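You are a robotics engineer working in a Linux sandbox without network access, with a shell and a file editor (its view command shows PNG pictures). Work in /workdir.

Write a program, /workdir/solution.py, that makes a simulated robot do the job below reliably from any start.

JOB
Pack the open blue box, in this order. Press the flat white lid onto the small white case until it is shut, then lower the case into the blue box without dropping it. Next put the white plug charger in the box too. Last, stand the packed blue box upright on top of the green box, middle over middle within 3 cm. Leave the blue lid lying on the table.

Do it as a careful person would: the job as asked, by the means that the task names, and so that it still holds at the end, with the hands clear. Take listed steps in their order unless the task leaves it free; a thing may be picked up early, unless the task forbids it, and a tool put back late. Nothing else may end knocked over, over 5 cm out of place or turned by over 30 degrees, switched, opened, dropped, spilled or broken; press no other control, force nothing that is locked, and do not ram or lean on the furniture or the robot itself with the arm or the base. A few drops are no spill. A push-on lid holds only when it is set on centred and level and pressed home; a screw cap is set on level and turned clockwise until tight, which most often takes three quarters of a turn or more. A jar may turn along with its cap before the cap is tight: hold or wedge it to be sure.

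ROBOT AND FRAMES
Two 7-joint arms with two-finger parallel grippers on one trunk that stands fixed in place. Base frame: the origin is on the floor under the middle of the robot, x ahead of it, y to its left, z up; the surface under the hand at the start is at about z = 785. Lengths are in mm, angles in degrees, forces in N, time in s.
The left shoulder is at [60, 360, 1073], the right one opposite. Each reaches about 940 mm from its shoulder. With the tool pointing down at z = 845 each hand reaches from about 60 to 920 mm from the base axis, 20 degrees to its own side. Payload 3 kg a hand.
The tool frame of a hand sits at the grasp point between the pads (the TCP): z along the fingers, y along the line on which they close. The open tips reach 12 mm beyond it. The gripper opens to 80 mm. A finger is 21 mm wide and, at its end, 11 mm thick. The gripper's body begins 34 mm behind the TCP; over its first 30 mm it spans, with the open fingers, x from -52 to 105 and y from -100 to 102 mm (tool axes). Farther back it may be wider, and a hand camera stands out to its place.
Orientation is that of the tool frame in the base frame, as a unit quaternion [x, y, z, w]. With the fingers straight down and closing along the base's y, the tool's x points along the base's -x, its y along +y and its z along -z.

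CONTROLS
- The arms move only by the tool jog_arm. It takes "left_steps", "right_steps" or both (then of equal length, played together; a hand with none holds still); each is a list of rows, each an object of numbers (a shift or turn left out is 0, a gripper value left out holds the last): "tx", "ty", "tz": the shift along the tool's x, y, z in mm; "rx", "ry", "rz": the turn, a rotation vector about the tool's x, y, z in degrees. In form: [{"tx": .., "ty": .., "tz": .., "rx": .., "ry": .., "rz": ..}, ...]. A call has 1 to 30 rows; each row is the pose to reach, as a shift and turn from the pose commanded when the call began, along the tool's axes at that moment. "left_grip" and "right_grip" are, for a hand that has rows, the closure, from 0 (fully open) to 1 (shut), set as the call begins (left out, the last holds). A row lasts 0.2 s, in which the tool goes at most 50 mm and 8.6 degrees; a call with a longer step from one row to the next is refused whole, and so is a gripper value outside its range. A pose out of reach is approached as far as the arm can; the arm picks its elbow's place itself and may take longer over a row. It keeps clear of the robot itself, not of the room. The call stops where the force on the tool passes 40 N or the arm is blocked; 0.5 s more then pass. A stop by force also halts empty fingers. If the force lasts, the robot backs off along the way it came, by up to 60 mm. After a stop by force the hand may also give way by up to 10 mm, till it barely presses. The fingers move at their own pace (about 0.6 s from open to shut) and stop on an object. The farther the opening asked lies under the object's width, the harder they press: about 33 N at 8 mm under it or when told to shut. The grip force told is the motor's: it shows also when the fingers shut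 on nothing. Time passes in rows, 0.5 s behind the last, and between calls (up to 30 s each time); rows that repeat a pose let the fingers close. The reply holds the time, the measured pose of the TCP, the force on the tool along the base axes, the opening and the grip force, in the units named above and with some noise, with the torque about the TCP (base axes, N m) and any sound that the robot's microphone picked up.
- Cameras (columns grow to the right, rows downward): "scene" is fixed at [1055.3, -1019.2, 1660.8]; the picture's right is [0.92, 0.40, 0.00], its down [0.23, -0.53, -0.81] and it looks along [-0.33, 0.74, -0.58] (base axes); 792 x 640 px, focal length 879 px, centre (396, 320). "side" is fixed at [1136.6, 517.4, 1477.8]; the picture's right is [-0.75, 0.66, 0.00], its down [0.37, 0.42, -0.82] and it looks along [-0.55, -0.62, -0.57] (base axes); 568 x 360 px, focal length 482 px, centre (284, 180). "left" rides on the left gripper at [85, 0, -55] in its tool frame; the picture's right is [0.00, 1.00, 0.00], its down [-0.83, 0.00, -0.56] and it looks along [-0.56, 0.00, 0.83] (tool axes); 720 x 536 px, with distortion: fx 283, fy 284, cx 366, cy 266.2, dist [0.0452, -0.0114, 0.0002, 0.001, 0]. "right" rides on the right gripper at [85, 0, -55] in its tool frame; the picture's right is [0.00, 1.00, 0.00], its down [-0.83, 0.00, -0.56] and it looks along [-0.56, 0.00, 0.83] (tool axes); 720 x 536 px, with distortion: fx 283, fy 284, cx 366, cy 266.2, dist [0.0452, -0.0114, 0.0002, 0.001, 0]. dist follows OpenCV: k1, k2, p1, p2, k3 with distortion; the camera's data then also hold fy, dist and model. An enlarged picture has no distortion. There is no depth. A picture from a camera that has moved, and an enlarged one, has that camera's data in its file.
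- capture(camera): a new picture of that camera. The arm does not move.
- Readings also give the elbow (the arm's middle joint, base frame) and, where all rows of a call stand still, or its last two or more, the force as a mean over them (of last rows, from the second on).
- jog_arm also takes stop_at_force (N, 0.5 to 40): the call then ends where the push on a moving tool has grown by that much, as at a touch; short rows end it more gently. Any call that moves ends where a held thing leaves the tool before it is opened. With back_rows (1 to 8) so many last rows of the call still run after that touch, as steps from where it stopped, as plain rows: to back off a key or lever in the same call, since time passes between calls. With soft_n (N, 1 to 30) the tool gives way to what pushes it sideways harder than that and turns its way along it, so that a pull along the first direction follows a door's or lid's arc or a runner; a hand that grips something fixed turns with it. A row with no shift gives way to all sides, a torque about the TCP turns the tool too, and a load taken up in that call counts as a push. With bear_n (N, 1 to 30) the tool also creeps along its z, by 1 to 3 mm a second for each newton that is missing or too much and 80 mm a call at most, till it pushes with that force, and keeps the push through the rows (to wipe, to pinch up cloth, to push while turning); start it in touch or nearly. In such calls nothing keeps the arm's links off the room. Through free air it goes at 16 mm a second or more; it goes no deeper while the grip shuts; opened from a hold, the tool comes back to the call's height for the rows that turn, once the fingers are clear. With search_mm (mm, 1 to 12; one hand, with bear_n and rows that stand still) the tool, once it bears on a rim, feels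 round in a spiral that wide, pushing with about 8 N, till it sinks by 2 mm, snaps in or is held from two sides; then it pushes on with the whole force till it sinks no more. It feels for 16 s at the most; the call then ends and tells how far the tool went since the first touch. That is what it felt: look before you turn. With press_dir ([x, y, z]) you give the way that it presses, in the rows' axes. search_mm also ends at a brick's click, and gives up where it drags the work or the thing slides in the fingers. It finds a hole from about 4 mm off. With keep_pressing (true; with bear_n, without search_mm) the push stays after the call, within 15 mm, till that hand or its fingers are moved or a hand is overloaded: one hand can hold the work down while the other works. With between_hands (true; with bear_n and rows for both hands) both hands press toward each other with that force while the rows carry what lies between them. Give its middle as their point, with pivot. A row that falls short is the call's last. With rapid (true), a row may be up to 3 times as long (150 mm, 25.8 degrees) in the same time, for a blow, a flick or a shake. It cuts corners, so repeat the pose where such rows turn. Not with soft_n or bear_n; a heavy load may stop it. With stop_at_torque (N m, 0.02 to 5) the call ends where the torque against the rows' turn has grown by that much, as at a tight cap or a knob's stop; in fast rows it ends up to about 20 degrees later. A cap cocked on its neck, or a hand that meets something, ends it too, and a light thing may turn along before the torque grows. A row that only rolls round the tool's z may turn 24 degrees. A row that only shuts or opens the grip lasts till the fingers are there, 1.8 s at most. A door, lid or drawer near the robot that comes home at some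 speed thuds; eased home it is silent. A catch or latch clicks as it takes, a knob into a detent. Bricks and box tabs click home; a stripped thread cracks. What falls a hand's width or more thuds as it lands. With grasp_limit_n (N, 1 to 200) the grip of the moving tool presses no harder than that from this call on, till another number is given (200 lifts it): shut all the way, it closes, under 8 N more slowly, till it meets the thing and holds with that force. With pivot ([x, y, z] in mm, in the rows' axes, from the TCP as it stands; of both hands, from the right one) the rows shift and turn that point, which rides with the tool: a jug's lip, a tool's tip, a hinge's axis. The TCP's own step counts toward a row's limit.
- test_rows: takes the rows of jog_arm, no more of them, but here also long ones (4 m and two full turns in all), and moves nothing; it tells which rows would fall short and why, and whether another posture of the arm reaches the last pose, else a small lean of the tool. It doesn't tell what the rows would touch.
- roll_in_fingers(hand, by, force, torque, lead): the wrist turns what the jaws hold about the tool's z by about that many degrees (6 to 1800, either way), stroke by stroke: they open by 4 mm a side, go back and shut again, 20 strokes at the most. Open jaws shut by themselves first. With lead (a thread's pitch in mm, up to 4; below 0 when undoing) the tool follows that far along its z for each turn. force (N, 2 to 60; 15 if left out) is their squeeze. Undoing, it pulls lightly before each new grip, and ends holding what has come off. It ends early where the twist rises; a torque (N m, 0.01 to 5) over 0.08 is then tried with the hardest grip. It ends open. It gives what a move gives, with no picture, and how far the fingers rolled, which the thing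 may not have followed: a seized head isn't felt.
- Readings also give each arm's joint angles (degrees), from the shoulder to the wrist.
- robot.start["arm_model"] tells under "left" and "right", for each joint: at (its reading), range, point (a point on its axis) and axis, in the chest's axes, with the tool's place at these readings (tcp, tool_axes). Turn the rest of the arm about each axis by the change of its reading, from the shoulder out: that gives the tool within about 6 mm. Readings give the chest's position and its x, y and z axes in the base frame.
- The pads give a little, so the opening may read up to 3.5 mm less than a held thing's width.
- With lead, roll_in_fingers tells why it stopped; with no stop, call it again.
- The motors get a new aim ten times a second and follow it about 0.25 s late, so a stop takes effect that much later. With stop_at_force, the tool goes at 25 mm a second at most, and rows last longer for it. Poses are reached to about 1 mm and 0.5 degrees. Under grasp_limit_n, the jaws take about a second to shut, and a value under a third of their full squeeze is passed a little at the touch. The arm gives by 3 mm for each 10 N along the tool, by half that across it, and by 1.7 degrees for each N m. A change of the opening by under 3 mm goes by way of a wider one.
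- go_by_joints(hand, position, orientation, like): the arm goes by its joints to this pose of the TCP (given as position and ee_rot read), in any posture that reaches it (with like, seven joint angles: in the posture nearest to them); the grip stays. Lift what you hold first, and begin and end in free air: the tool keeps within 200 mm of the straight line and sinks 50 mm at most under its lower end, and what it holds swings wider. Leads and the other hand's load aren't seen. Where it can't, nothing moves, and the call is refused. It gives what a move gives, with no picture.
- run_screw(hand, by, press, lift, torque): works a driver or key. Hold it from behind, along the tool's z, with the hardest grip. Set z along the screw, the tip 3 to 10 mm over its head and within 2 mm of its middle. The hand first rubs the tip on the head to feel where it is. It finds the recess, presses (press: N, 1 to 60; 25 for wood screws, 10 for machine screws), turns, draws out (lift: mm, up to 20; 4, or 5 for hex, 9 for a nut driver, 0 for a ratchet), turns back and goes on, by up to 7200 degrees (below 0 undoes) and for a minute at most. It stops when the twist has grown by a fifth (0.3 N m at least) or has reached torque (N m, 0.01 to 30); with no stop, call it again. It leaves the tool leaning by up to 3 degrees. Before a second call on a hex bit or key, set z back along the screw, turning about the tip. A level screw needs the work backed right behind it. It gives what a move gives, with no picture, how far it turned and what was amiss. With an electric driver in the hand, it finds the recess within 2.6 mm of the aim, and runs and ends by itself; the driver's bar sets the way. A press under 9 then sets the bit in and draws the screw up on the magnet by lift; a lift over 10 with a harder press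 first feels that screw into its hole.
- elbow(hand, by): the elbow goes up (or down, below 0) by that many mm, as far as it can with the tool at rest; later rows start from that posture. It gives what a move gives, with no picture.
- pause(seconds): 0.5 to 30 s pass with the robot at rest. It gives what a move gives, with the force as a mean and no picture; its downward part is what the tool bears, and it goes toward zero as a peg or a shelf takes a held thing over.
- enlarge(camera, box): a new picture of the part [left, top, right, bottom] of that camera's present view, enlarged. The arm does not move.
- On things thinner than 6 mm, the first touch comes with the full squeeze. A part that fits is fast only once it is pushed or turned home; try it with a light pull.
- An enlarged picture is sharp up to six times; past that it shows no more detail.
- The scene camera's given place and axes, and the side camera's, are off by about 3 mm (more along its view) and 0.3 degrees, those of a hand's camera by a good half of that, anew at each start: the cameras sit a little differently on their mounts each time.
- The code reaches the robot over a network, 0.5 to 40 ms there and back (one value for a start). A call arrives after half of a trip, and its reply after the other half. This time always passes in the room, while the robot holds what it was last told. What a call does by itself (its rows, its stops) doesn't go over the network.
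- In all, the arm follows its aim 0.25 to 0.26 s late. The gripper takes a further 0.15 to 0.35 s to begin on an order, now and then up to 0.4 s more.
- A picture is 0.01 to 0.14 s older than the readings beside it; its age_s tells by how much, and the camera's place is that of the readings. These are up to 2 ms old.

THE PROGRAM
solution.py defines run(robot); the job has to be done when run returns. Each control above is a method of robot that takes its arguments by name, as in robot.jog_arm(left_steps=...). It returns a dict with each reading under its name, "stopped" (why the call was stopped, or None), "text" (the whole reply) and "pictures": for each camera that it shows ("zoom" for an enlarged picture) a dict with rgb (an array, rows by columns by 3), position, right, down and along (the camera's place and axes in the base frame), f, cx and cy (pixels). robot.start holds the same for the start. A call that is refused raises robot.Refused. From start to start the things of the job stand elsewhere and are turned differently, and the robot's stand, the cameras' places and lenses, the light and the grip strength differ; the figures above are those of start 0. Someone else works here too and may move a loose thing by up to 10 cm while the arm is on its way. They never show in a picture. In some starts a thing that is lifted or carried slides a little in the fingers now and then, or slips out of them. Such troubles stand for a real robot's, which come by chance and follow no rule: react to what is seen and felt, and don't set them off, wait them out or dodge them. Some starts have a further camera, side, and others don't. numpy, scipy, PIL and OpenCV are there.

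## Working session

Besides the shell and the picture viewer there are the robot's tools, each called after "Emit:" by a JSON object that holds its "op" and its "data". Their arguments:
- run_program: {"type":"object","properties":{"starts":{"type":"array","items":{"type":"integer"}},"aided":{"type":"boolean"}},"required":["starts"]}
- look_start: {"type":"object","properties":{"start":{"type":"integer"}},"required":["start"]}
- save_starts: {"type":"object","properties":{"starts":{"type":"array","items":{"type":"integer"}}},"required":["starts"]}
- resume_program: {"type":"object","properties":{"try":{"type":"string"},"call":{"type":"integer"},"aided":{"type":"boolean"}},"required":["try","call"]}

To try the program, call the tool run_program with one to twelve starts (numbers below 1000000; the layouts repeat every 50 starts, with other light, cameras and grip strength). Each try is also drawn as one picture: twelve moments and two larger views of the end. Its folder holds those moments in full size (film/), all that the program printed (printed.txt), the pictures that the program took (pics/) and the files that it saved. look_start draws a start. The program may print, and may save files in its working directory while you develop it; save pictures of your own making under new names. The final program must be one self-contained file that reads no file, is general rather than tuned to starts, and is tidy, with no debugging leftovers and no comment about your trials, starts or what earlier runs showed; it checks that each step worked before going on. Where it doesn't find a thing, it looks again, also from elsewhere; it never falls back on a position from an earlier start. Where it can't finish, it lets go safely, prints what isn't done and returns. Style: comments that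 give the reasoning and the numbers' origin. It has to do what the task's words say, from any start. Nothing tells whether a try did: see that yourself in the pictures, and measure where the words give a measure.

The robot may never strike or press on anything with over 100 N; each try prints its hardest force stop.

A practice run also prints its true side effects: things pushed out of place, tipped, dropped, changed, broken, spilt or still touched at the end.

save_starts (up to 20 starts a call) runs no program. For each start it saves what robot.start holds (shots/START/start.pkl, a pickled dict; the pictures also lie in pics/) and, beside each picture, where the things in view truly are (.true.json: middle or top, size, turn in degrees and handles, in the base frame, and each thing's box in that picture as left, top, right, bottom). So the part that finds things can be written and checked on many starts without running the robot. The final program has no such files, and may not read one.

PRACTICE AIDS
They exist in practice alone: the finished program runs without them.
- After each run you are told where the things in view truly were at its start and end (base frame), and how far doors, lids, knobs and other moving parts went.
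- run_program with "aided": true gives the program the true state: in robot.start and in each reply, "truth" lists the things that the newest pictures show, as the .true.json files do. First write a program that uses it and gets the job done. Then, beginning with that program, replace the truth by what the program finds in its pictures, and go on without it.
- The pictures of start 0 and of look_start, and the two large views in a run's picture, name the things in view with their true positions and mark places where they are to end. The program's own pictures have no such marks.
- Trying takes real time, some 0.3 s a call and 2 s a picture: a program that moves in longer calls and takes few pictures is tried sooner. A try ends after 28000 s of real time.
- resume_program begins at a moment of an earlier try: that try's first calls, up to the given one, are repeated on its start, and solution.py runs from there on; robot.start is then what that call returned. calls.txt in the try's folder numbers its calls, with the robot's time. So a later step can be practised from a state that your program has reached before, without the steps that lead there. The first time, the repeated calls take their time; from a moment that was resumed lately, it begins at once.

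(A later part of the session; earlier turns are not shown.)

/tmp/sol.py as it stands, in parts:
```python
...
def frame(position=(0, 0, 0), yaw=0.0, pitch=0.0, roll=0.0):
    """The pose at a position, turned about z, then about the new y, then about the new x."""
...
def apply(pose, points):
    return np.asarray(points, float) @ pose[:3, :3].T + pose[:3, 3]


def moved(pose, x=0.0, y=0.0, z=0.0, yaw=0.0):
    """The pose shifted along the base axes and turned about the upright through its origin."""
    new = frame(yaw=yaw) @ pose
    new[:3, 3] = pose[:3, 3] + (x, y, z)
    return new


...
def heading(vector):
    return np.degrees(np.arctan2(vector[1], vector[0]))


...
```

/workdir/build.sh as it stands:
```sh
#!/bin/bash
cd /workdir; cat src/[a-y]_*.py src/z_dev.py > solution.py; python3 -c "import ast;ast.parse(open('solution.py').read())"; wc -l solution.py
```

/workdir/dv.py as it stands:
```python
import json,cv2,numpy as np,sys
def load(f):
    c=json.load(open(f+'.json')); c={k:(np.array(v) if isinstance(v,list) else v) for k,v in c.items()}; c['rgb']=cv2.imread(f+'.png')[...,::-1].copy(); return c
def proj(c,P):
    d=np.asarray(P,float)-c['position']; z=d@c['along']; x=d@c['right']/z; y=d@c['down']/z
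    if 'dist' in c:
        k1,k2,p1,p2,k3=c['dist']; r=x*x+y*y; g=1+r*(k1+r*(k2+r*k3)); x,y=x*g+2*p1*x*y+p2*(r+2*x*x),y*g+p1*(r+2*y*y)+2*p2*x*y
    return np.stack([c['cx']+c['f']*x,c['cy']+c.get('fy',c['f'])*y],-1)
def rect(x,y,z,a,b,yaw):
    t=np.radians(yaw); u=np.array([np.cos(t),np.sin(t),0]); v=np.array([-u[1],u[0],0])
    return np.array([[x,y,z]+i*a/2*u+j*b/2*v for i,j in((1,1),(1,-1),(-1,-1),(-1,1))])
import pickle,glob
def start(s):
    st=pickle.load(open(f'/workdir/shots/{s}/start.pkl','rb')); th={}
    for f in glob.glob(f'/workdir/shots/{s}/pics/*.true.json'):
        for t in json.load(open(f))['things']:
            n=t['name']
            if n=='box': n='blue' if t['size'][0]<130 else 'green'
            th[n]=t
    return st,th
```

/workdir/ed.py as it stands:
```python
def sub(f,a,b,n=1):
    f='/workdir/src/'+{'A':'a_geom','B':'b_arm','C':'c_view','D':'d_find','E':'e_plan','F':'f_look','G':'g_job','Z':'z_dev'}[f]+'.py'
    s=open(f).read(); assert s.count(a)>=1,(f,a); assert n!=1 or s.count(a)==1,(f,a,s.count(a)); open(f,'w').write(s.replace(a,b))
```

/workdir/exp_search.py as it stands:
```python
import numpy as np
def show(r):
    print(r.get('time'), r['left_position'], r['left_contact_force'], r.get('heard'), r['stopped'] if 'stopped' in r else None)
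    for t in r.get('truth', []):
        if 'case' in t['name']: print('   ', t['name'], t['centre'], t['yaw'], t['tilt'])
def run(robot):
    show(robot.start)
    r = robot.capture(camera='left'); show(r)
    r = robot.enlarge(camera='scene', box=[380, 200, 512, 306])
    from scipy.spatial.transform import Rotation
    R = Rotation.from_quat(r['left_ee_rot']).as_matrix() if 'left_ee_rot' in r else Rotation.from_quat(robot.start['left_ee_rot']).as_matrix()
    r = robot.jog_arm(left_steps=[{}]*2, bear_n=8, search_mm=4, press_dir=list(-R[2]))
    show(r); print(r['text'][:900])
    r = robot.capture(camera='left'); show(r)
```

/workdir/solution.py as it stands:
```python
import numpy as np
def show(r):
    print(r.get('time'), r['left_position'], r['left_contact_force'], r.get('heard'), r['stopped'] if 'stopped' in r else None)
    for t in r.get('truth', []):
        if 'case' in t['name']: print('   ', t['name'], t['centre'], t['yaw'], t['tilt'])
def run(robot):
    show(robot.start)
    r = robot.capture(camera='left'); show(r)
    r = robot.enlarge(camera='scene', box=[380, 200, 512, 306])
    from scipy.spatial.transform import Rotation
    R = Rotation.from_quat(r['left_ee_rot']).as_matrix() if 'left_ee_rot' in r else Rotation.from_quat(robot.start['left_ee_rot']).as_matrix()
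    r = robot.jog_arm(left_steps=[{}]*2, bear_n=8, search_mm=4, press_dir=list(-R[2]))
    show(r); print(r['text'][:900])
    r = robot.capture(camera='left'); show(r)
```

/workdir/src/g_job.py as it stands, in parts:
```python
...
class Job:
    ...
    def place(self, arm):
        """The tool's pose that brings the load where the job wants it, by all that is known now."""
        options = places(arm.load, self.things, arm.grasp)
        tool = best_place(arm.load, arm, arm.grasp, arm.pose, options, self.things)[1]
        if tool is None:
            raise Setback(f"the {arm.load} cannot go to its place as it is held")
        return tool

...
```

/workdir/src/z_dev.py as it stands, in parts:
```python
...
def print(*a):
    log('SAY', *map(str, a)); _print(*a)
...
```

Emit:
{"op": "resume_program", "data": {"try": "020_start206", "call": 33, "aided": true}}

```text
start 206: the program crashed; ended at 67 s after 1 calls; force stops 0; side effects: white case/cap is still touched; picture: runs/021_start206/film.png
truly, at the start (base frame, mm): small case middle [809.0, -190.0, 820.0], turned -102.0 degrees; box middle [534.0, -309.0, 833.0], turned 100.0 degrees; plug charger middle [728.0, 103.0, 797.0], turned 105.0 degrees; box middle [445.0, 44.0, 824.0], turned 99.0 degrees; stop button middle [794.0, 358.0, 884.0], slid to 0.0 (shut 0.0, open 6.0); small case lid middle [820.0, 121.0, 790.0], turned 90.0 degrees; box lid middle [320.0, -429.0, 798.0], turned 90.0 degrees; curled paper middle [580.0, -489.0, 803.0]; stop button box middle [827.0, 372.0, 827.0], turned 24.0 degrees
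truly, at the end (base frame, mm): small case middle [661.0, -81.0, 821.0], turned -90.0 degrees; box middle [534.0, -309.0, 833.0], turned 100.0 degrees; plug charger middle [728.0, 103.0, 797.0], turned 105.0 degrees; box middle [445.0, 44.0, 824.0], turned 99.0 degrees; small case lid middle [662.0, -78.0, 861.0], turned 90.0 degrees; right table drawer middle [724.0, 112.0, 656.0], slid to 0.0 (shut 0.0, open 340.0); box lid middle [320.0, -429.0, 798.0], turned 90.0 degrees; curled paper middle [580.0, -489.0, 803.0]; turntable switch middle [545.0, -765.0, 835.0], turned to -9.0 degrees (shut -9.0, open 9.0); turntable platter middle [410.0, -830.0, 837.0], turned to -0.0 degrees (shut 0.0, open 360.0)
truly, parts that move: stop button slides from 0 (shut) to 6 (open) mm: 0 at the start, 0 to 0 on the way, 0 at the end; right table drawer slides from 0 (shut) to 340 (open) mm: 0 at the start, 0 to 0 on the way, 0 at the end; middle table drawer slides from 0 (shut) to 340 (open) mm: 0 at the start, 0 to 0 on the way, 0 at the end; turntable switch turns from -9 (shut) to 9 (open) degrees: -9 at the start, -9 to -9 on the way, -9 at the end; turntable platter turns from 0 (shut) to 360 (open) degrees: -0 at the start, -0 to -0 on the way, -0 at the end
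67.3 [664.4, -78.5, 870.4] [-0.8, 0.0, 0.8] None stopped in row 5 (left hand): the force on the tool changed by as much as was asked; the commanded pose now lies on the row's line, as far along as the tool got
    small case [661.0, -81.0, 821.0] -90.0 0
    small case lid [662.0, -78.0, 861.0] 90.0 0
Traceback (most recent call last):
  File "solution.py", line 8, in run
    r = robot.capture(camera='left'); show(r)
                                      ~~~~^^^
  File "solution.py", line 3, in show
    print(r.get('time'), r['left_position'], r['left_contact_force'], r.get('heard'), r['stopped'] if 'stopped' in r else None)
                         ~^^^^^^^^^^^^^^^^^
KeyError: 'left_position'
```

```bash
cd /workdir && sed -i "s/r\['left_position'\], r\['left_contact_force'\]/r.get('left_position'), r.get('left_contact_force')/" exp_search.py && cp exp_search.py solution.py
```

```text
(no output)
```

Emit:
{"op": "resume_program", "data": {"try": "020_start206", "call": 33, "aided": true}}

```text
start 206: the program ran to its end; ended at 80 s after 4 calls; force stops 0; side effects: white case/cap is still touched; picture: runs/022_start206/film.png
truly, at the start (base frame, mm): small case middle [809.0, -190.0, 820.0], turned -102.0 degrees; box middle [534.0, -309.0, 833.0], turned 100.0 degrees; plug charger middle [728.0, 103.0, 797.0], turned 105.0 degrees; box middle [445.0, 44.0, 824.0], turned 99.0 degrees; stop button middle [794.0, 358.0, 884.0], slid to 0.0 (shut 0.0, open 6.0); small case lid middle [820.0, 121.0, 790.0], turned 90.0 degrees; box lid middle [320.0, -429.0, 798.0], turned 90.0 degrees; curled paper middle [580.0, -489.0, 803.0]; stop button box middle [827.0, 372.0, 827.0], turned 24.0 degrees
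truly, at the end (base frame, mm): small case middle [660.0, -84.0, 821.0], turned -91.0 degrees; box middle [534.0, -309.0, 833.0], turned 100.0 degrees; plug charger middle [728.0, 103.0, 797.0], turned 105.0 degrees; box middle [445.0, 44.0, 824.0], turned 99.0 degrees; small case lid middle [660.0, -84.0, 855.0], turned 90.0 degrees; right table drawer middle [724.0, 112.0, 656.0], slid to 0.0 (shut 0.0, open 340.0); box lid middle [320.0, -429.0, 798.0], turned 90.0 degrees; curled paper middle [580.0, -489.0, 803.0]; turntable switch middle [545.0, -765.0, 835.0], turned to -9.0 degrees (shut -9.0, open 9.0); turntable platter middle [410.0, -830.0, 837.0], turned to -0.0 degrees (shut 0.0, open 360.0)
truly, parts that move: stop button slides from 0 (shut) to 6 (open) mm: 0 at the start, 0 to 0 on the way, 0 at the end; right table drawer slides from 0 (shut) to 340 (open) mm: 0 at the start, 0 to 0 on the way, 0 at the end; turntable switch turns from -9 (shut) to 9 (open) degrees: -9 at the start, -9 to -9 on the way, -9 at the end; turntable platter turns from 0 (shut) to 360 (open) degrees: -0 at the start, -0 to -0 on the way, -0 at the end
67.3 [664.4, -78.5, 870.4] [-0.8, 0.0, 0.8] None stopped in row 5 (left hand): the force on the tool changed by as much as was asked; the commanded pose now lies on the row's line, as far along as the tool got
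    small case [661.0, -81.0, 821.0] -90.0 0
    small case lid [662.0, -78.0, 861.0] 90.0 0
None None None None None
    small case [661.0, -81.0, 821.0] -90.0 0
    small case lid [662.0, -78.0, 861.0] 90.0 0
79.6 [663.2, -84.1, 865.0] [-0.6, 0.1, 0.4] snap stopped in row 2 (left hand): it sank and bears again, or is held from two sides; the commanded pose is now the measured one
    small case [660.0, -84.0, 821.0] -91.0 0
    small case lid [660.0, -84.0, 855.0] 90.0 0
time: 79.6
left_position: [663.2, -84.1, 865.0]
left_ee_rot: [0.002, 0.996, 0.002, 0.085]
left_contact_force: [-0.6, 0.1, 0.4]
left_mean force: [-0.38, -0.13, 7.44]
left_torque: [-0.01, -0.03, -0.01]
left_opening: 57.5
left_gripper_force: 26.6
left_joint angles: [38.7, 45.7, -1.7, 83.1, -7.0, 43.7, 42.1]
left_elbow: [285.0, 183.2, 1233.9]
right_position: [380.9, -481.9, 1120.3]
right_ee_rot: [-0.302, 0.953, 0.001, 0.001]
right_contact_force: [-0.7, 1.1, -0.2]
right_mean force: [0.01, -0.07, 0.04]
right_torque: [0.02, -0.03, -0.01]
right_opening: 57.5
right_gripper_force: 0.1
right_joint angles: [-5.7, -40.1, -12.7, 147.3, -8.4, 72.3, -48.1]
right_elbow: [-83.2, -365.2, 1364.8]
left joints allow a turn about the tool's z of: [270.0, -100.0]
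the left tool went since the first touch: [-2.1, -4.1, -5.2]
chest position: [-0.1, 0.0, 1073.0]
chest axes: [[1.0, 0.0, 0.0], [0.0, 1.0, 0.0], [0.0, 
None None None None None
    small case [660.0, -84.0, 821.0] -91.0 0
    small case lid [660.0, -84.0, 855.0] 90.0 0
```

```bash
cd /workdir && cat > exp_search.py <<'E'
import numpy as np
from scipy.spatial.transform import Rotation
OFF = (3, -3)
def show(r):
    print(r.get('time'), r.get('left_position'), r.get('left_contact_force'), r.get('heard'), r.get('stopped'), r.get('the left tool went since the first touch'))
    for t in r.get('truth', []):
        if 'case' in t['name']: print('   ', t['name'], t['centre'], t['yaw'], t['tilt'])
def run(robot):
    R = Rotation.from_quat(robot.start['left_ee_rot']).as_matrix()
    def row(*v): return dict(zip(('tx','ty','tz'), map(float, np.array(v) @ R)))
    r = robot.jog_arm(left_steps=[row(0,0,8), row(*OFF, 8)])
    r = robot.jog_arm(left_steps=[row(0,0,-z) for z in range(1,16)], stop_at_force=2); show(r)
    r = robot.jog_arm(left_steps=[{}]*2, bear_n=8, search_mm=4, press_dir=list(-R[2]))
    show(r)
E
cp exp_search.py solution.py
```

```text
(no output)
```

Emit:
{"op": "resume_program", "data": {"try": "020_start206", "call": 33, "aided": true}}

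```text
start 206: the program ran to its end; ended at 88 s after 3 calls; force stops 0; side effects: white case/cap is still touched; picture: runs/023_start206/film.png
truly, at the start (base frame, mm): small case middle [809.0, -190.0, 820.0], turned -102.0 degrees; box middle [534.0, -309.0, 833.0], turned 100.0 degrees; plug charger middle [728.0, 103.0, 797.0], turned 105.0 degrees; box middle [445.0, 44.0, 824.0], turned 99.0 degrees; stop button middle [794.0, 358.0, 884.0], slid to 0.0 (shut 0.0, open 6.0); small case lid middle [820.0, 121.0, 790.0], turned 90.0 degrees; box lid middle [320.0, -429.0, 798.0], turned 90.0 degrees; curled paper middle [580.0, -489.0, 803.0]; stop button box middle [827.0, 372.0, 827.0], turned 24.0 degrees
truly, at the end (base frame, mm): small case middle [670.0, -80.0, 822.0], turned -89.0 degrees; box middle [534.0, -309.0, 833.0], turned 100.0 degrees; plug charger middle [728.0, 103.0, 797.0], turned 105.0 degrees; box middle [445.0, 44.0, 824.0], turned 99.0 degrees; small case lid middle [670.0, -81.0, 860.0], turned 90.0 degrees; right table drawer middle [724.0, 112.0, 656.0], slid to 0.0 (shut 0.0, open 340.0); box lid middle [320.0, -429.0, 798.0], turned 90.0 degrees; curled paper middle [580.0, -489.0, 803.0]; turntable switch middle [545.0, -765.0, 835.0], turned to -9.0 degrees (shut -9.0, open 9.0); turntable platter middle [410.0, -830.0, 837.0], turned to -0.0 degrees (shut 0.0, open 360.0)
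truly, parts that move: stop button slides from 0 (shut) to 6 (open) mm: 0 at the start, 0 to 0 on the way, 0 at the end; right table drawer slides from 0 (shut) to 340 (open) mm: 0 at the start, 0 to 0 on the way, 0 at the end; turntable switch turns from -9 (shut) to 9 (open) degrees: -9 at the start, -9 to -9 on the way, -9 at the end; turntable platter turns from 0 (shut) to 360 (open) degrees: -0 at the start, -0 to -0 on the way, -0 at the end
70.9 [667.9, -81.1, 870.3] [-0.3, 0.9, 1.0] None stopped in row 11 (left hand): the force on the tool changed by as much as was asked; the commanded pose now lies on the row's line, as far along as the tool got None
    small case [662.0, -81.0, 820.0] -90.0 0
    small case lid [665.0, -81.0, 861.0] 90.0 0
88.0 [672.9, -81.1, 869.6] [-1.5, 2.5, 7.9] None None [4.6, 0.4, -0.6]
    small case [670.0, -80.0, 822.0] -89.0 6
    small case lid [670.0, -81.0, 860.0] 90.0 1
```

```bash
cd /workdir && for r in runs/018_* runs/019_* runs/020_*; do echo ${r#runs/} $(grep -v '^   \.' $r/log.txt | grep -E 'lowered (box|shut)|in hand (shut|char)' | grep -v ' False' | sed -E 's/^[0-9]+ [0-9]+s (lowered|in hand) (...).*\[(.*)\] ([^ ]*).*/\2[\3]\4/' | tr -s ' ' | sed 's/True//' | tr '\n' ' '); done; grep -il 'slip\|slid' runs/*/printed.txt runs/*/calls.txt 2>/dev/null | head
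```

```text
018_start0 shu[-0.2 -0.8 -1.4]0.92 shu[-0.3 0.7 0.9] box[-0.8 0.3 0.4] cha[ 0.4 0.8 -0.6]0.63 box[-0.3 0.1 -1. ]
018_start11 shu[ 1.1 0.2 -0.1] shu[-0.1 -0.7 0.3]0.70 shu[ 0.5 -0.4 -0.1] cha[-0.7 -0.8 0.1]0.26 box[ 0.1 -0.5 0.5]
018_start14 shu[-0.7 0.4 0.3]0.59 shu[-0.1 -0.3 0. ] cha[ 0.7 -1.2 -0.8]0.76 box[ 0.5 -0.7 1.6]
018_start3 box[0.4 0.1 0.3] shu[-0.5 -1.6 1.2]0.60 shu[ 0.3 0.2 -0.9] cha[ 1.1 -0.9 -1.1]0.43 box[-0.2 -0.1 0.5]
018_start61 shu[1.1 1.2 1.4]0.69 shu[ 0.3 0. -0.6] cha[-0.5 -0.4 0.4]0.70 cha[-0.5 1.7 -0. ]0.42 box[0. 0.6 0.6]
018_start9 shu[-1.1 -0.7 -0.1]0.67 shu[ 0.3 0.6 -0.1] cha[-1.4 -1.2 -0.7]0.23 box[ 0. 0.6 -1.1]
019_start105 shu[-0.4 0.1 0.7]0.83 shu[-0.4 -0.1 -0.6] cha[ 1.4 -0.8 -0. ]0.51 box[0.5 0.8 0.4]
019_start107 shu[-0.9 -2.3 0.6]0.79 shu[ 0.7 -0.7 -0.5] cha[-1.3 0.8 -0.8]0.16 box[-0.3 0.8 1. ]
019_start112 shu[-1.8 -1.4 -0.4]0.08 shu[ 1.3 0.7 -0.4] box[-0.2 0. 0. ] cha[-0.9 -1.2 1.2]0.38 box[-0.7 -0.7 -0.5]
019_start119 shu[ 0.2 -1.4 1.1]0.72 shu[ 1.5 0.1 -0.5] cha[-1.7 -0.7 0.8]0.35 box[ 0.6 -0.5 -0.9]
019_start130 shu[ 1. 1.2 -0.8]0.43 shu[-0.1 0.3 -0.9] cha[-1. 1.1 -0.9]0.06 box[ 0.2 0. -0.7]
019_start131 shu[-0.2 0.6 -1.3]0.50 shu[ 0.3 -0.1 0.1] cha[ 2.5 1.1 -0.7]0.49 box[1.1 0.1 1.4]
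019_start132 shu[-1.8 -1.9 -0.5]0.50 shu[-0.2 -1.2 0. ] cha[ 3. -1.9 0.6]0.30 box[ 0.7 1.2 -0.8]
019_start133 shu[-0.1 0.4 0.6]0.87 shu[ 0.2 0.1 -0.1] cha[-1.2 1.8 -2.3]0.86 box[-0.4 -0. -1.6]
019_start135 shu[ 1.8 -0.2 1.2]0.80 shu[ 0.2 1. -0.8] box[ 0.4 -0.7 -1.2] cha[0.2 1.3 1.3]0.93 box[ 0.8 -0.1 0.6]
019_start136 shu[-0.9 0. -0.1]0.59 shu[-0.4 -0.5 0.2] cha[-0.4 1.4 1. ]0.04 cha[0.3 0.9 0.2]0.33 box[ 0.2 -0. -0.2]
019_start138 shu[-0.2 -1.1 1.4]0.48 shu[ 0.5 0.8 -1.5] box[0.3 0.5 0. ] cha[-0.9 -1.3 0.8]0.29 box[-0.4 -0.2 -0.5]
019_start139 shu[0.5 0.1 1. ]0.63 shu[-0.8 1. -0. ] cha[-0.1 0.3 -0.3]0.89 box[-0. -0.4 -2.5]
020_start200 shu[ 3.1 0. -0.3]0.77 shu[-0.2 0.4 -0.3] cha[ 1.1 -1. 0.4]0.36 box[ 1. -0.4 -0.2]
020_start201 shu[ 1.2 1. -1.4]0.76 shu[0.3 0.5 0.2] cha[0.4 1. 0.3]0.17 box[-0.2 0.6 -0.1]
020_start202 shu[0.8 1.9 0.5]0.47 shu[ 0.1 -0.1 -0.4] cha[ 2. 2.5 -0.3]0.37 box[-0.1 0.2 -1.8]
020_start203 box[ 0. 0.5 -0.1] shu[-1.3 1.8 1.8]0.75 shu[ 0.3 0.5 -0.5] cha[ 0.3 1. -0. ]0.18 box[ 0.3 0.3 -0.6]
020_start204 shu[-0.2 -1.4 -0.2] shu[-0.9 -1.2 2.2]1.01 shu[ 0.7 0.2 -0.2] box[-0.1 -0.3 -2.7] cha[ 0.3 -0.3 0.9]0.41 box[-1.4 1.1 0.8]
020_start205 shu[-0.4 -0.4 0.2]0.70 shu[-0.1 0.3 -0.4] cha[2. 0.4 2.5]0.05 box[ 0.6 0.4 -0.7]
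020_start206 shu[-0.9 2. 0.9]0.60 shu[ 0.1 0.2 -0.5] cha[-1.2 2.2 -1.8]1.61 box[ 0.1 -0.5 -1.2]
020_start207 shu[-0.3 0.1 1.8]0.97 shu[ 0.4 0.3 -0. ] cha[-0.7 2. 1.6]0.29 box[ 0.5 0.2 -0.4]
020_start208 shu[-0.8 -0.3 0.9]0.65 shu[-0.2 -0. 0.2] cha[-0.7 0.9 1.2]0.74 box[-0.7 -0.3 -0.8]
020_start210 shu[-0.2 0.3 -0.1] shu[-0.3 -0.7 -0.3]0.75 shu[-0.3 0.3 0.3] cha[-0.6 -1. -0.9]0.17 box[-0.3 -0.1 0.2]
020_start213 shu[ 0.8 -0.9 -0.9] shu[-1.3 1.4 -1.4]0.66 shu[-0.7 0.1 -0.4] cha[0.3 1.8 1.1]0.16 box[-1.4 -0.4 -0.6]
020_start236 shu[ 3.1 -0.6 1.3]0.97 shu[ 0.2 1.2 -0.6] cha[ 1. -0.3 -0.1]0.29 box[ 0.1 0.2 -0.8]
runs/004_start12/printed.txt
```

```bash
cd /workdir && for r in runs/018_* runs/019_* runs/020_*; do echo ${r#runs/} $(grep -v '^   \.' $r/log.txt | grep -E 'closed char|lowered char' | sed -E 's/^[0-9]+ [0-9]+s (closed|lowered) [a-z ]*\(([^)]*)\).*/\1 \2;/' | tr '\n' ' '); done; ls runs/020_start200
```

```text
018_start0 closed 872.7 -258.8 813.7 y-264.3 t10; lowered 404.6 -279.2 836.4 y89.9 t10; lowered 404.3 -279.2 813.6 y89.9 t10; closed 405.5 -279.9 802.2 y-269.6 t0; lowered 583.6 -181.7 861.4 y30.5 t1;
018_start11 closed 779.9 -15.3 804.3 y74.4 t10; lowered 618.1 -151.8 873.7 y24.5 t11;
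018_start14 closed 781.0 -340.5 801.8 y-263.2 t0; lowered 738.4 -103.4 863.7 y-203.9 t1;
018_start3 closed 767.1 157.4 811.5 y-81.6 t10; lowered 635.8 -80.8 837.2 y-89.9 t10; lowered 635.9 -80.6 811.7 y-90.0 t10; closed 634.5 -82.0 802.5 y89.6 t0; lowered 781.7 -299.7 862.7 y-269.7 t1;
018_start61 closed 749.9 40.1 804.5 y68.9 t10; lowered 698.6 39.6 830.7 y29.9 t11; lowered 699.2 40.4 804.4 y30.0 t11; closed 694.8 40.1 802.6 y29.5 t0; lowered 579.7 -169.9 861.6 y24.8 t1;
018_start9 closed 847.4 -159.1 812.0 y-244.5 t10; lowered 580.0 -175.2 836.2 y-180.1 t10; lowered 580.1 -177.2 812.0 y-180.1 t10; closed 579.6 -173.0 802.3 y-180.0 t0; lowered 644.1 -365.8 863.5 y32.8 t0;
019_start105 closed 814.1 -93.2 804.4 y-8.3 t10; lowered 611.4 -191.6 869.0 y53.3 t10;
019_start107 closed 772.3 -225.8 802.2 y87.6 t0; lowered 524.4 -229.9 862.4 y-226.5 t0;
019_start112 closed 745.7 -73.7 803.7 y-8.4 t0; lowered 721.6 -319.2 861.5 y0.2 t0;
019_start119 closed 384.8 -25.4 804.2 y10.9 t0; lowered 580.1 169.9 863.1 y-64.1 t0;
019_start130 closed 776.6 -230.0 802.3 y7.5 t0; lowered 504.8 -374.8 861.6 y34.9 t0;
019_start131 closed 743.0 -102.1 802.5 y-177.3 t0; lowered 606.4 -200.1 862.7 y-236.8 t1;
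019_start132 closed 842.8 -358.1 805.5 y-65.5 t10; lowered 801.4 -141.5 869.2 y17.4 t10;
019_start133 closed 803.3 -149.2 800.9 y-22.1 t0; lowered 587.8 -255.8 863.5 y62.4 t1;
019_start135 closed 850.0 123.3 806.7 y-147.2 t20; lowered 695.5 -160.0 875.0 y-179.8 t21;
019_start136 closed 882.7 -231.2 806.0 y9.3 t20; lowered 660.9 78.8 832.0 y29.8 t20; lowered 660.9 78.9 806.2 y29.8 t20; closed 660.9 80.8 803.3 y30.1 t0; lowered 549.6 -153.5 863.3 y6.5 t0;
019_start138 closed 739.5 -153.1 803.6 y-199.9 t0; lowered 496.0 -221.6 863.6 y-210.4 t0;
019_start139 closed 738.5 -15.8 803.5 y-221.7 t10; lowered 754.7 -189.5 866.4 y-235.8 t11;
020_start200 closed 871.7 -314.4 813.4 y-259.6 t14; lowered 659.8 -58.7 837.6 y-211.9 t14; lowered 660.1 -58.6 813.5 y-211.9 t14; closed 651.6 -51.6 803.4 y-211.6 t0; lowered 788.4 -226.0 862.9 y-171.6 t0;
020_start201 closed 866.6 -443.7 812.0 y76.6 t10; lowered 606.5 -70.4 837.2 y60.0 t10; lowered 605.8 -71.8 812.2 y60.0 t10; closed 605.8 -71.6 803.0 y60.0 t0; lowered 646.5 -351.5 863.8 y41.9 t0;
020_start202 closed 675.4 -84.8 802.9 y73.5 t0; lowered 778.1 -392.5 863.7 y-1.8 t0;
020_start203 closed 765.8 75.0 808.0 y-81.6 t35; lowered 665.6 -86.7 832.1 y-59.9 t35; lowered 665.1 -88.4 808.2 y-59.8 t35; closed 662.1 -80.5 802.6 y-60.0 t0; lowered 761.5 -245.7 861.8 y-60.0 t0;
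020_start204 closed 583.6 -11.2 803.7 y-193.7 t0; lowered 547.0 -254.2 862.3 y-239.8 t1;
020_start205 closed 813.3 -93.6 806.9 y-8.2 t10; lowered 612.0 -193.1 867.5 y53.0 t10;
020_start206 closed 733.2 96.5 804.2 y-74.9 t20; lowered 571.8 -303.6 876.8 y10.6 t21;
020_start207 closed 769.1 -223.8 804.2 y88.8 t0; lowered 522.1 -225.3 864.1 y-226.9 t0;
020_start208 closed 743.6 139.7 803.4 y-70.7 t0; lowered 596.1 -191.1 863.9 y-103.5 t1;
020_start210 closed 703.7 112.5 803.8 y-3.3 t10; lowered 843.4 -306.5 869.7 y-14.3 t10;
020_start213 closed 722.1 1.7 804.3 y49.7 t0; lowered 564.8 -136.2 865.2 y58.0 t0;
020_start236 closed 883.1 -232.1 805.1 y9.6 t20; lowered 549.1 -153.2 875.3 y6.6 t20;
calls.txt
dump.pkl
film
film.png
log.txt
pics
printed.txt
solution.py
```

```bash
cd /workdir && cat t_plan.py ld.py
```

```text
import sys,time,pickle,os
exec(''.join(open('src/'+f).read() for f in ('a_geom.py','b_arm.py','c_view.py','d_find.py','e_plan.py')))
from dv import start
cv2.setNumThreads(1)
np.set_printoptions(precision=0,suppress=True,linewidth=170)
def tpose(t,kind):
    x,y,_=t['centre']; yaw=t.get('yaw',0)
    if kind=='charger': x-=9*np.cos(np.radians(yaw)); y-=9*np.sin(np.radians(yaw))
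    if kind in('box','box lid'): yaw+=90
    if kind=='button box': x-=14*np.cos(np.radians(yaw)); y-=14*np.sin(np.radians(yaw))
    return frame((x,y,TABLE),yaw)
NAMES={'lid':'small case lid','case':'small case','charger':'plug charger','box':'blue','green box':'green','box lid':'box lid','button':'stop button','button box':'stop button box'}
def layout(s):
    f=f'/tmp/lay{s}.pkl'
    st,th=start(s)
    if os.path.exists(f): return st,pickle.load(open(f,'rb'))
    T={k:tpose(th[n],k) for k,n in NAMES.items() if n in th}
    V=[View(p) for p in st['pictures'].values()]
    for k in ('lid','button'):
        if k not in T: T[k]=candidates(k,V)[0]
    b=fit('button box',T['button'],V,True)
    if 'button box' in T: d=inv(T['button box'])@b; print('   button box error',d[:3,3],wrap(heading(d[:,0]),180).round(),(inv(T['button box'])@T['button'])[:3,3])
    else: T['button box']=b
    pickle.dump(T,open(f,'wb')); return st,T
class R: pass
def say(m):
    if not m: return 'NONE'
    g=m.grasp.tool; return '%s%.0f/%.0f/%.0f%s'%(m.arm.hand[0],m.cost,np.degrees(np.arccos(min(1,-g[2,2]))),m.grasp.width,('s' if abs(g[:3,3]@g[:3,1])>5 and m.name!='box' else '')+('r' if abs(g[2,1])>.1 else ''))
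if __name__=='__main__':
  seed=int(sys.argv[3]) if len(sys.argv)>3 else 0
  for s in range(int(sys.argv[1]),int(sys.argv[2])):
    st,T=layout(s); r=R(); r.start=st; arms=[Arm(r,h) for h in('left','right')]; t0=time.time(); line=''
    V=[View(p) for p in st['pictures'].values()]
    if seed:
        rng=np.random.default_rng(seed*100+s)
        for k in rng.choice(['lid','case','charger','box'],2,replace=False):
            for _ in range(50):
                a=rng.uniform(0,6.3); d=rng.uniform(40,100); p=moved(T[k],d*np.cos(a),d*np.sin(a),0,rng.uniform(-25,25) if k=='lid' else rng.uniform(0,360))
                if p[0,3]<890 and clearance(apply(p,foot_points(k)),without(T,k))>25 and min(np.hypot(*(a.shoulder[:2]-p[:2,3])) for a in arms)<880: T[k]=p; break
    for v in V:   # offline: the places that things have left count as bare
        w=v.share('wood')
        for k,p in layout(s)[1].items():
            if k in('lid','case','charger','box'): v.fill(w,apply(p,KINDS[k].outline*1.1),1)
    for name in ('lid','shut case','charger','box'):
        line+=' | '
        for i in range(5):
            m=job_move(name,T,arms)
            if m: break
            h=helping_move(name,T,arms,V)
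            if not h: break
            g=h.place@inv(h.grasp.tool); line+='[%s %s d%.0f] '%(h.name.upper(),say(h),apart(g,T[h.name])); T=shifted(T,h.name,g)
        line+=say(m)+('' if m else ' !!!%d'%difficulty(name,T,arms))
        if name=='lid': T.pop('lid'); T['shut case']=T.pop('case')
        elif name=='shut case': T[name]=m.place@inv(m.grasp.tool) if m else T['box']@frame((35,0,4))
        elif name=='charger': T.pop(name)
    print(s,'%.0fs'%(time.time()-t0),line,flush=True)
import sys,pickle,glob,json,os
exec(''.join(open(f).read() for f in sorted(glob.glob('/workdir/src/[a-y]_*.py'))))
import dv
cv2.setNumThreads(1)
np.set_printoptions(precision=1,suppress=True,linewidth=200)
def zooms(pattern):
    for r in sorted(glob.glob('/workdir/runs/'+pattern)):
        if not os.path.exists(r+'/dump.pkl'): continue
        J,D=pickle.load(open(r+'/dump.pkl','rb')); fs=sorted(glob.glob(r+'/pics/*_zoom.png'))
        for d,f in zip(D,fs):
            d['file']=f; d['view']=lambda d=d,f=f: View(dv.load(f[:-4]),d['wood'],d['hiders']); yield d
def tpose(d):
    t=d['true']; x,y,_=t['centre']; yaw=t['yaw']
    if d['name']=='charger': x-=9*np.cos(np.radians(yaw)); y-=9*np.sin(np.radians(yaw))
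    return frame((x,y,t['foot_top_z'][0]),yaw+90*(d['name']=='box'))
```

```bash
cd /workdir && python3 - <<'E'
from ed import sub
sub('E','''        most = 10 if name == "lid" else 30     # else the camera sees the lid against the grey floor
''','''        # With more lean the lid shows against the grey floor, and the charger stays high in the box.
        most = 10 if name in ("lid", "charger") else 30
''')
sub('G','''        for offset in (0, 0, 1, -1, 1.5, -1.5):               # along the camera's view, which is least sure
''','''        for offset in SEATINGS:
''')
sub('G','''            tool = moved(self.place(arm), *(offset * back))
''','''            tool = moved(self.place(arm), *apply(frame(yaw=heading(back)), (*offset, 0)))
''')
sub('G','''PATIENCE = 12 ''','''# Where the lid is tried: twice as measured, then round about, along the camera's view and across it.
SEATINGS = ((0, 0), (0, 0), (1.5, 0), (-1.5, 0), (0, 1.5), (0, -1.5), (1.5, 1.5), (-1.5, -1.5), (1.5, -1.5), (-1.5, 1.5))
PATIENCE = 12 ''')
E
./build.sh; (timeout 560 python3 t_plan.py 0 20 > /tmp/p1.txt 2>&1 &) ; timeout 560 python3 t_plan.py 20 40 > /tmp/p2.txt 2>&1; sleep 20; cat /tmp/p1.txt /tmp/p2.txt | cut -c1-200
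```

```text
1456 solution.py
0 19s  | [CASE r91/35/34 d180] [LID l115/20/58 d418] r12/0/58 | r38/0/41 | [BOX r43/0/6 d152] [CHARGER r134/10/36sr d470] r37/0/36 | l24/0/6
1 12s  | [LID r49/20/58 d125] [CASE r94/25/34 d377] r12/0/58 | r35/0/41 | [CHARGER r127/10/36sr d450] r36/0/36 | r22/0/6
2 4s  | [LID l79/20/58 d294] l17/0/58 | r34/0/41 | r39/0/36 | r21/0/6
20 2s  | [CASE r64/5/34 d279] l35/10/58 | r35/0/41 | r58/10/36 | r22/0/6
21 1s  | l29/0/58 | r31/0/41 | r55/10/36 | r22/0/6
22 2s  | [CASE l31/0/48 d166] l31/10/58 | r38/0/41 | r37/0/36 | r24/0/6
23 1s  | l29/0/41 | l32/0/41 | l50/0/36 | l26/0/6
24 0s  | l37/10/58 | r42/0/41 | r47/0/36 | r27/0/6
25 1s  | r21/0/41 | r40/0/41 | l51/0/36 | r31/0/6
26 1s  | l22/0/58 | l47/0/41 | r45/0/36 | r19/0/6
27 1s  | [CASE r37/0/34 d171] l44/10/58 | r37/0/41 | r43/0/36 | r28/0/6
28 2s  | [CASE r42/0/34 d231] l22/0/58 | r35/0/41 | r38/0/36 | r24/0/6
29 6s  | [LID l122/30/58 d366] r22/0/58 | r58/0/41 | r35/0/36 | r27/0/6
30 5s  | [LID l50/20/58 d120] r17/0/58 | r36/0/41 | r35/0/36 | r25/0/6
31 1s  | [CASE r61/15/48 d262] l23/10/58 | r37/0/41 | r48/0/36 | r24/0/6
32 0s  | l49/10/58 | r40/0/41 | r49/0/36 | r22/0/6
33 1s  | l43/0/41 | l56/0/41 | r42/0/36 | r38/0/6
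34 2s  | [CASE l83/20/34 d217] l37/10/58 | r38/0/41 | r58/10/36 | l28/0/6
35 6s  | l26/0/58 | r32/0/41 | [CHARGER l68/20/36 d150] r37/0/36 | r24/0/6
36 6s  | [CASE r66/15/48 d301] l25/10/58 | l40/0/41 | [CHARGER r84/15/36 d384] r37/0/36 | r21/0/6
37 1s  | [CASE l80/20/34 d235] l32/0/41 | r34/0/41 | r35/0/36 | r20/0/6
38 2s  | l36/10/58 | r36/0/41 | [BOX r54/0/6 d235] r35/0/36 | r25/0/6
39 1s  | [CASE l66/10/34 d169] l24/10/58 | r40/0/41 | r52/10/36 | r27/0/6
```

```bash
cd /workdir && sleep 60; cat /tmp/p1.txt | cut -c1-200
```

```text
0 19s  | [CASE r91/35/34 d180] [LID l115/20/58 d418] r12/0/58 | r38/0/41 | [BOX r43/0/6 d152] [CHARGER r134/10/36sr d470] r37/0/36 | l24/0/6
1 12s  | [LID r49/20/58 d125] [CASE r94/25/34 d377] r12/0/58 | r35/0/41 | [CHARGER r127/10/36sr d450] r36/0/36 | r22/0/6
2 4s  | [LID l79/20/58 d294] l17/0/58 | r34/0/41 | r39/0/36 | r21/0/6
3 42s  | [CASE l61/0/34 d359] [LID l121/20/58 d481] r13/0/58 | [BOX r68/0/6 d109] r31/0/41 | [CHARGER l154/36/36sr d193] r39/0/36 | r26/0/6
4 5s  | l25/10/58 | [SHUT CASE l55/0/58 d158] r34/0/41 | [BOX r40/0/6 d118] r34/0/36 | r26/0/6
5 0s  | l36/10/58 | l40/0/41 | r50/10/36 | r24/0/6
6 3s  | [CASE r47/0/48 d155] l23/10/58 | r38/0/41 | [BOX r47/0/6 d83] l51/0/36 | r26/0/6
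7 1s  | l25/0/58 | r46/0/41 | r38/0/36 | l31/0/6
8 1s  | [CASE l77/20/34 d322] l33/0/41 | r35/0/41 | l48/0/36 | l34/0/6
9 8s  | [LID l101/25/58 d465] r14/0/58 | r40/0/41 | [CHARGER r103/10/36sr d280] r35/0/36 | r22/0/6
10 2s  | l16/0/58 | [SHUT CASE l29/0/58 d140] r41/0/41 | r45/10/36 | r22/0/6
11 9s  | [LID l169/20/41s d258] l15/0/58 | l49/0/41 | l49/0/36 | r24/0/6
12 2s  | l17/0/58 | r36/0/41 | [BOX r61/0/6 d105] r37/0/36 | r23/0/6
13 2s  | l25/10/58 | [SHUT CASE l49/0/58 d311] r34/0/41 | r35/0/36 | l31/0/6
14 6s  | [LID l138/35/58 d212] [CASE r206/41/48r d462] r18/0/41 | r26/0/41 | r38/0/36 | r24/0/6
15 6s  | [LID l89/35/41 d162] r26/10/41 | [SHUT CASE r39/10/41 d138] r30/0/41 | r34/0/36 | r22/0/6
```

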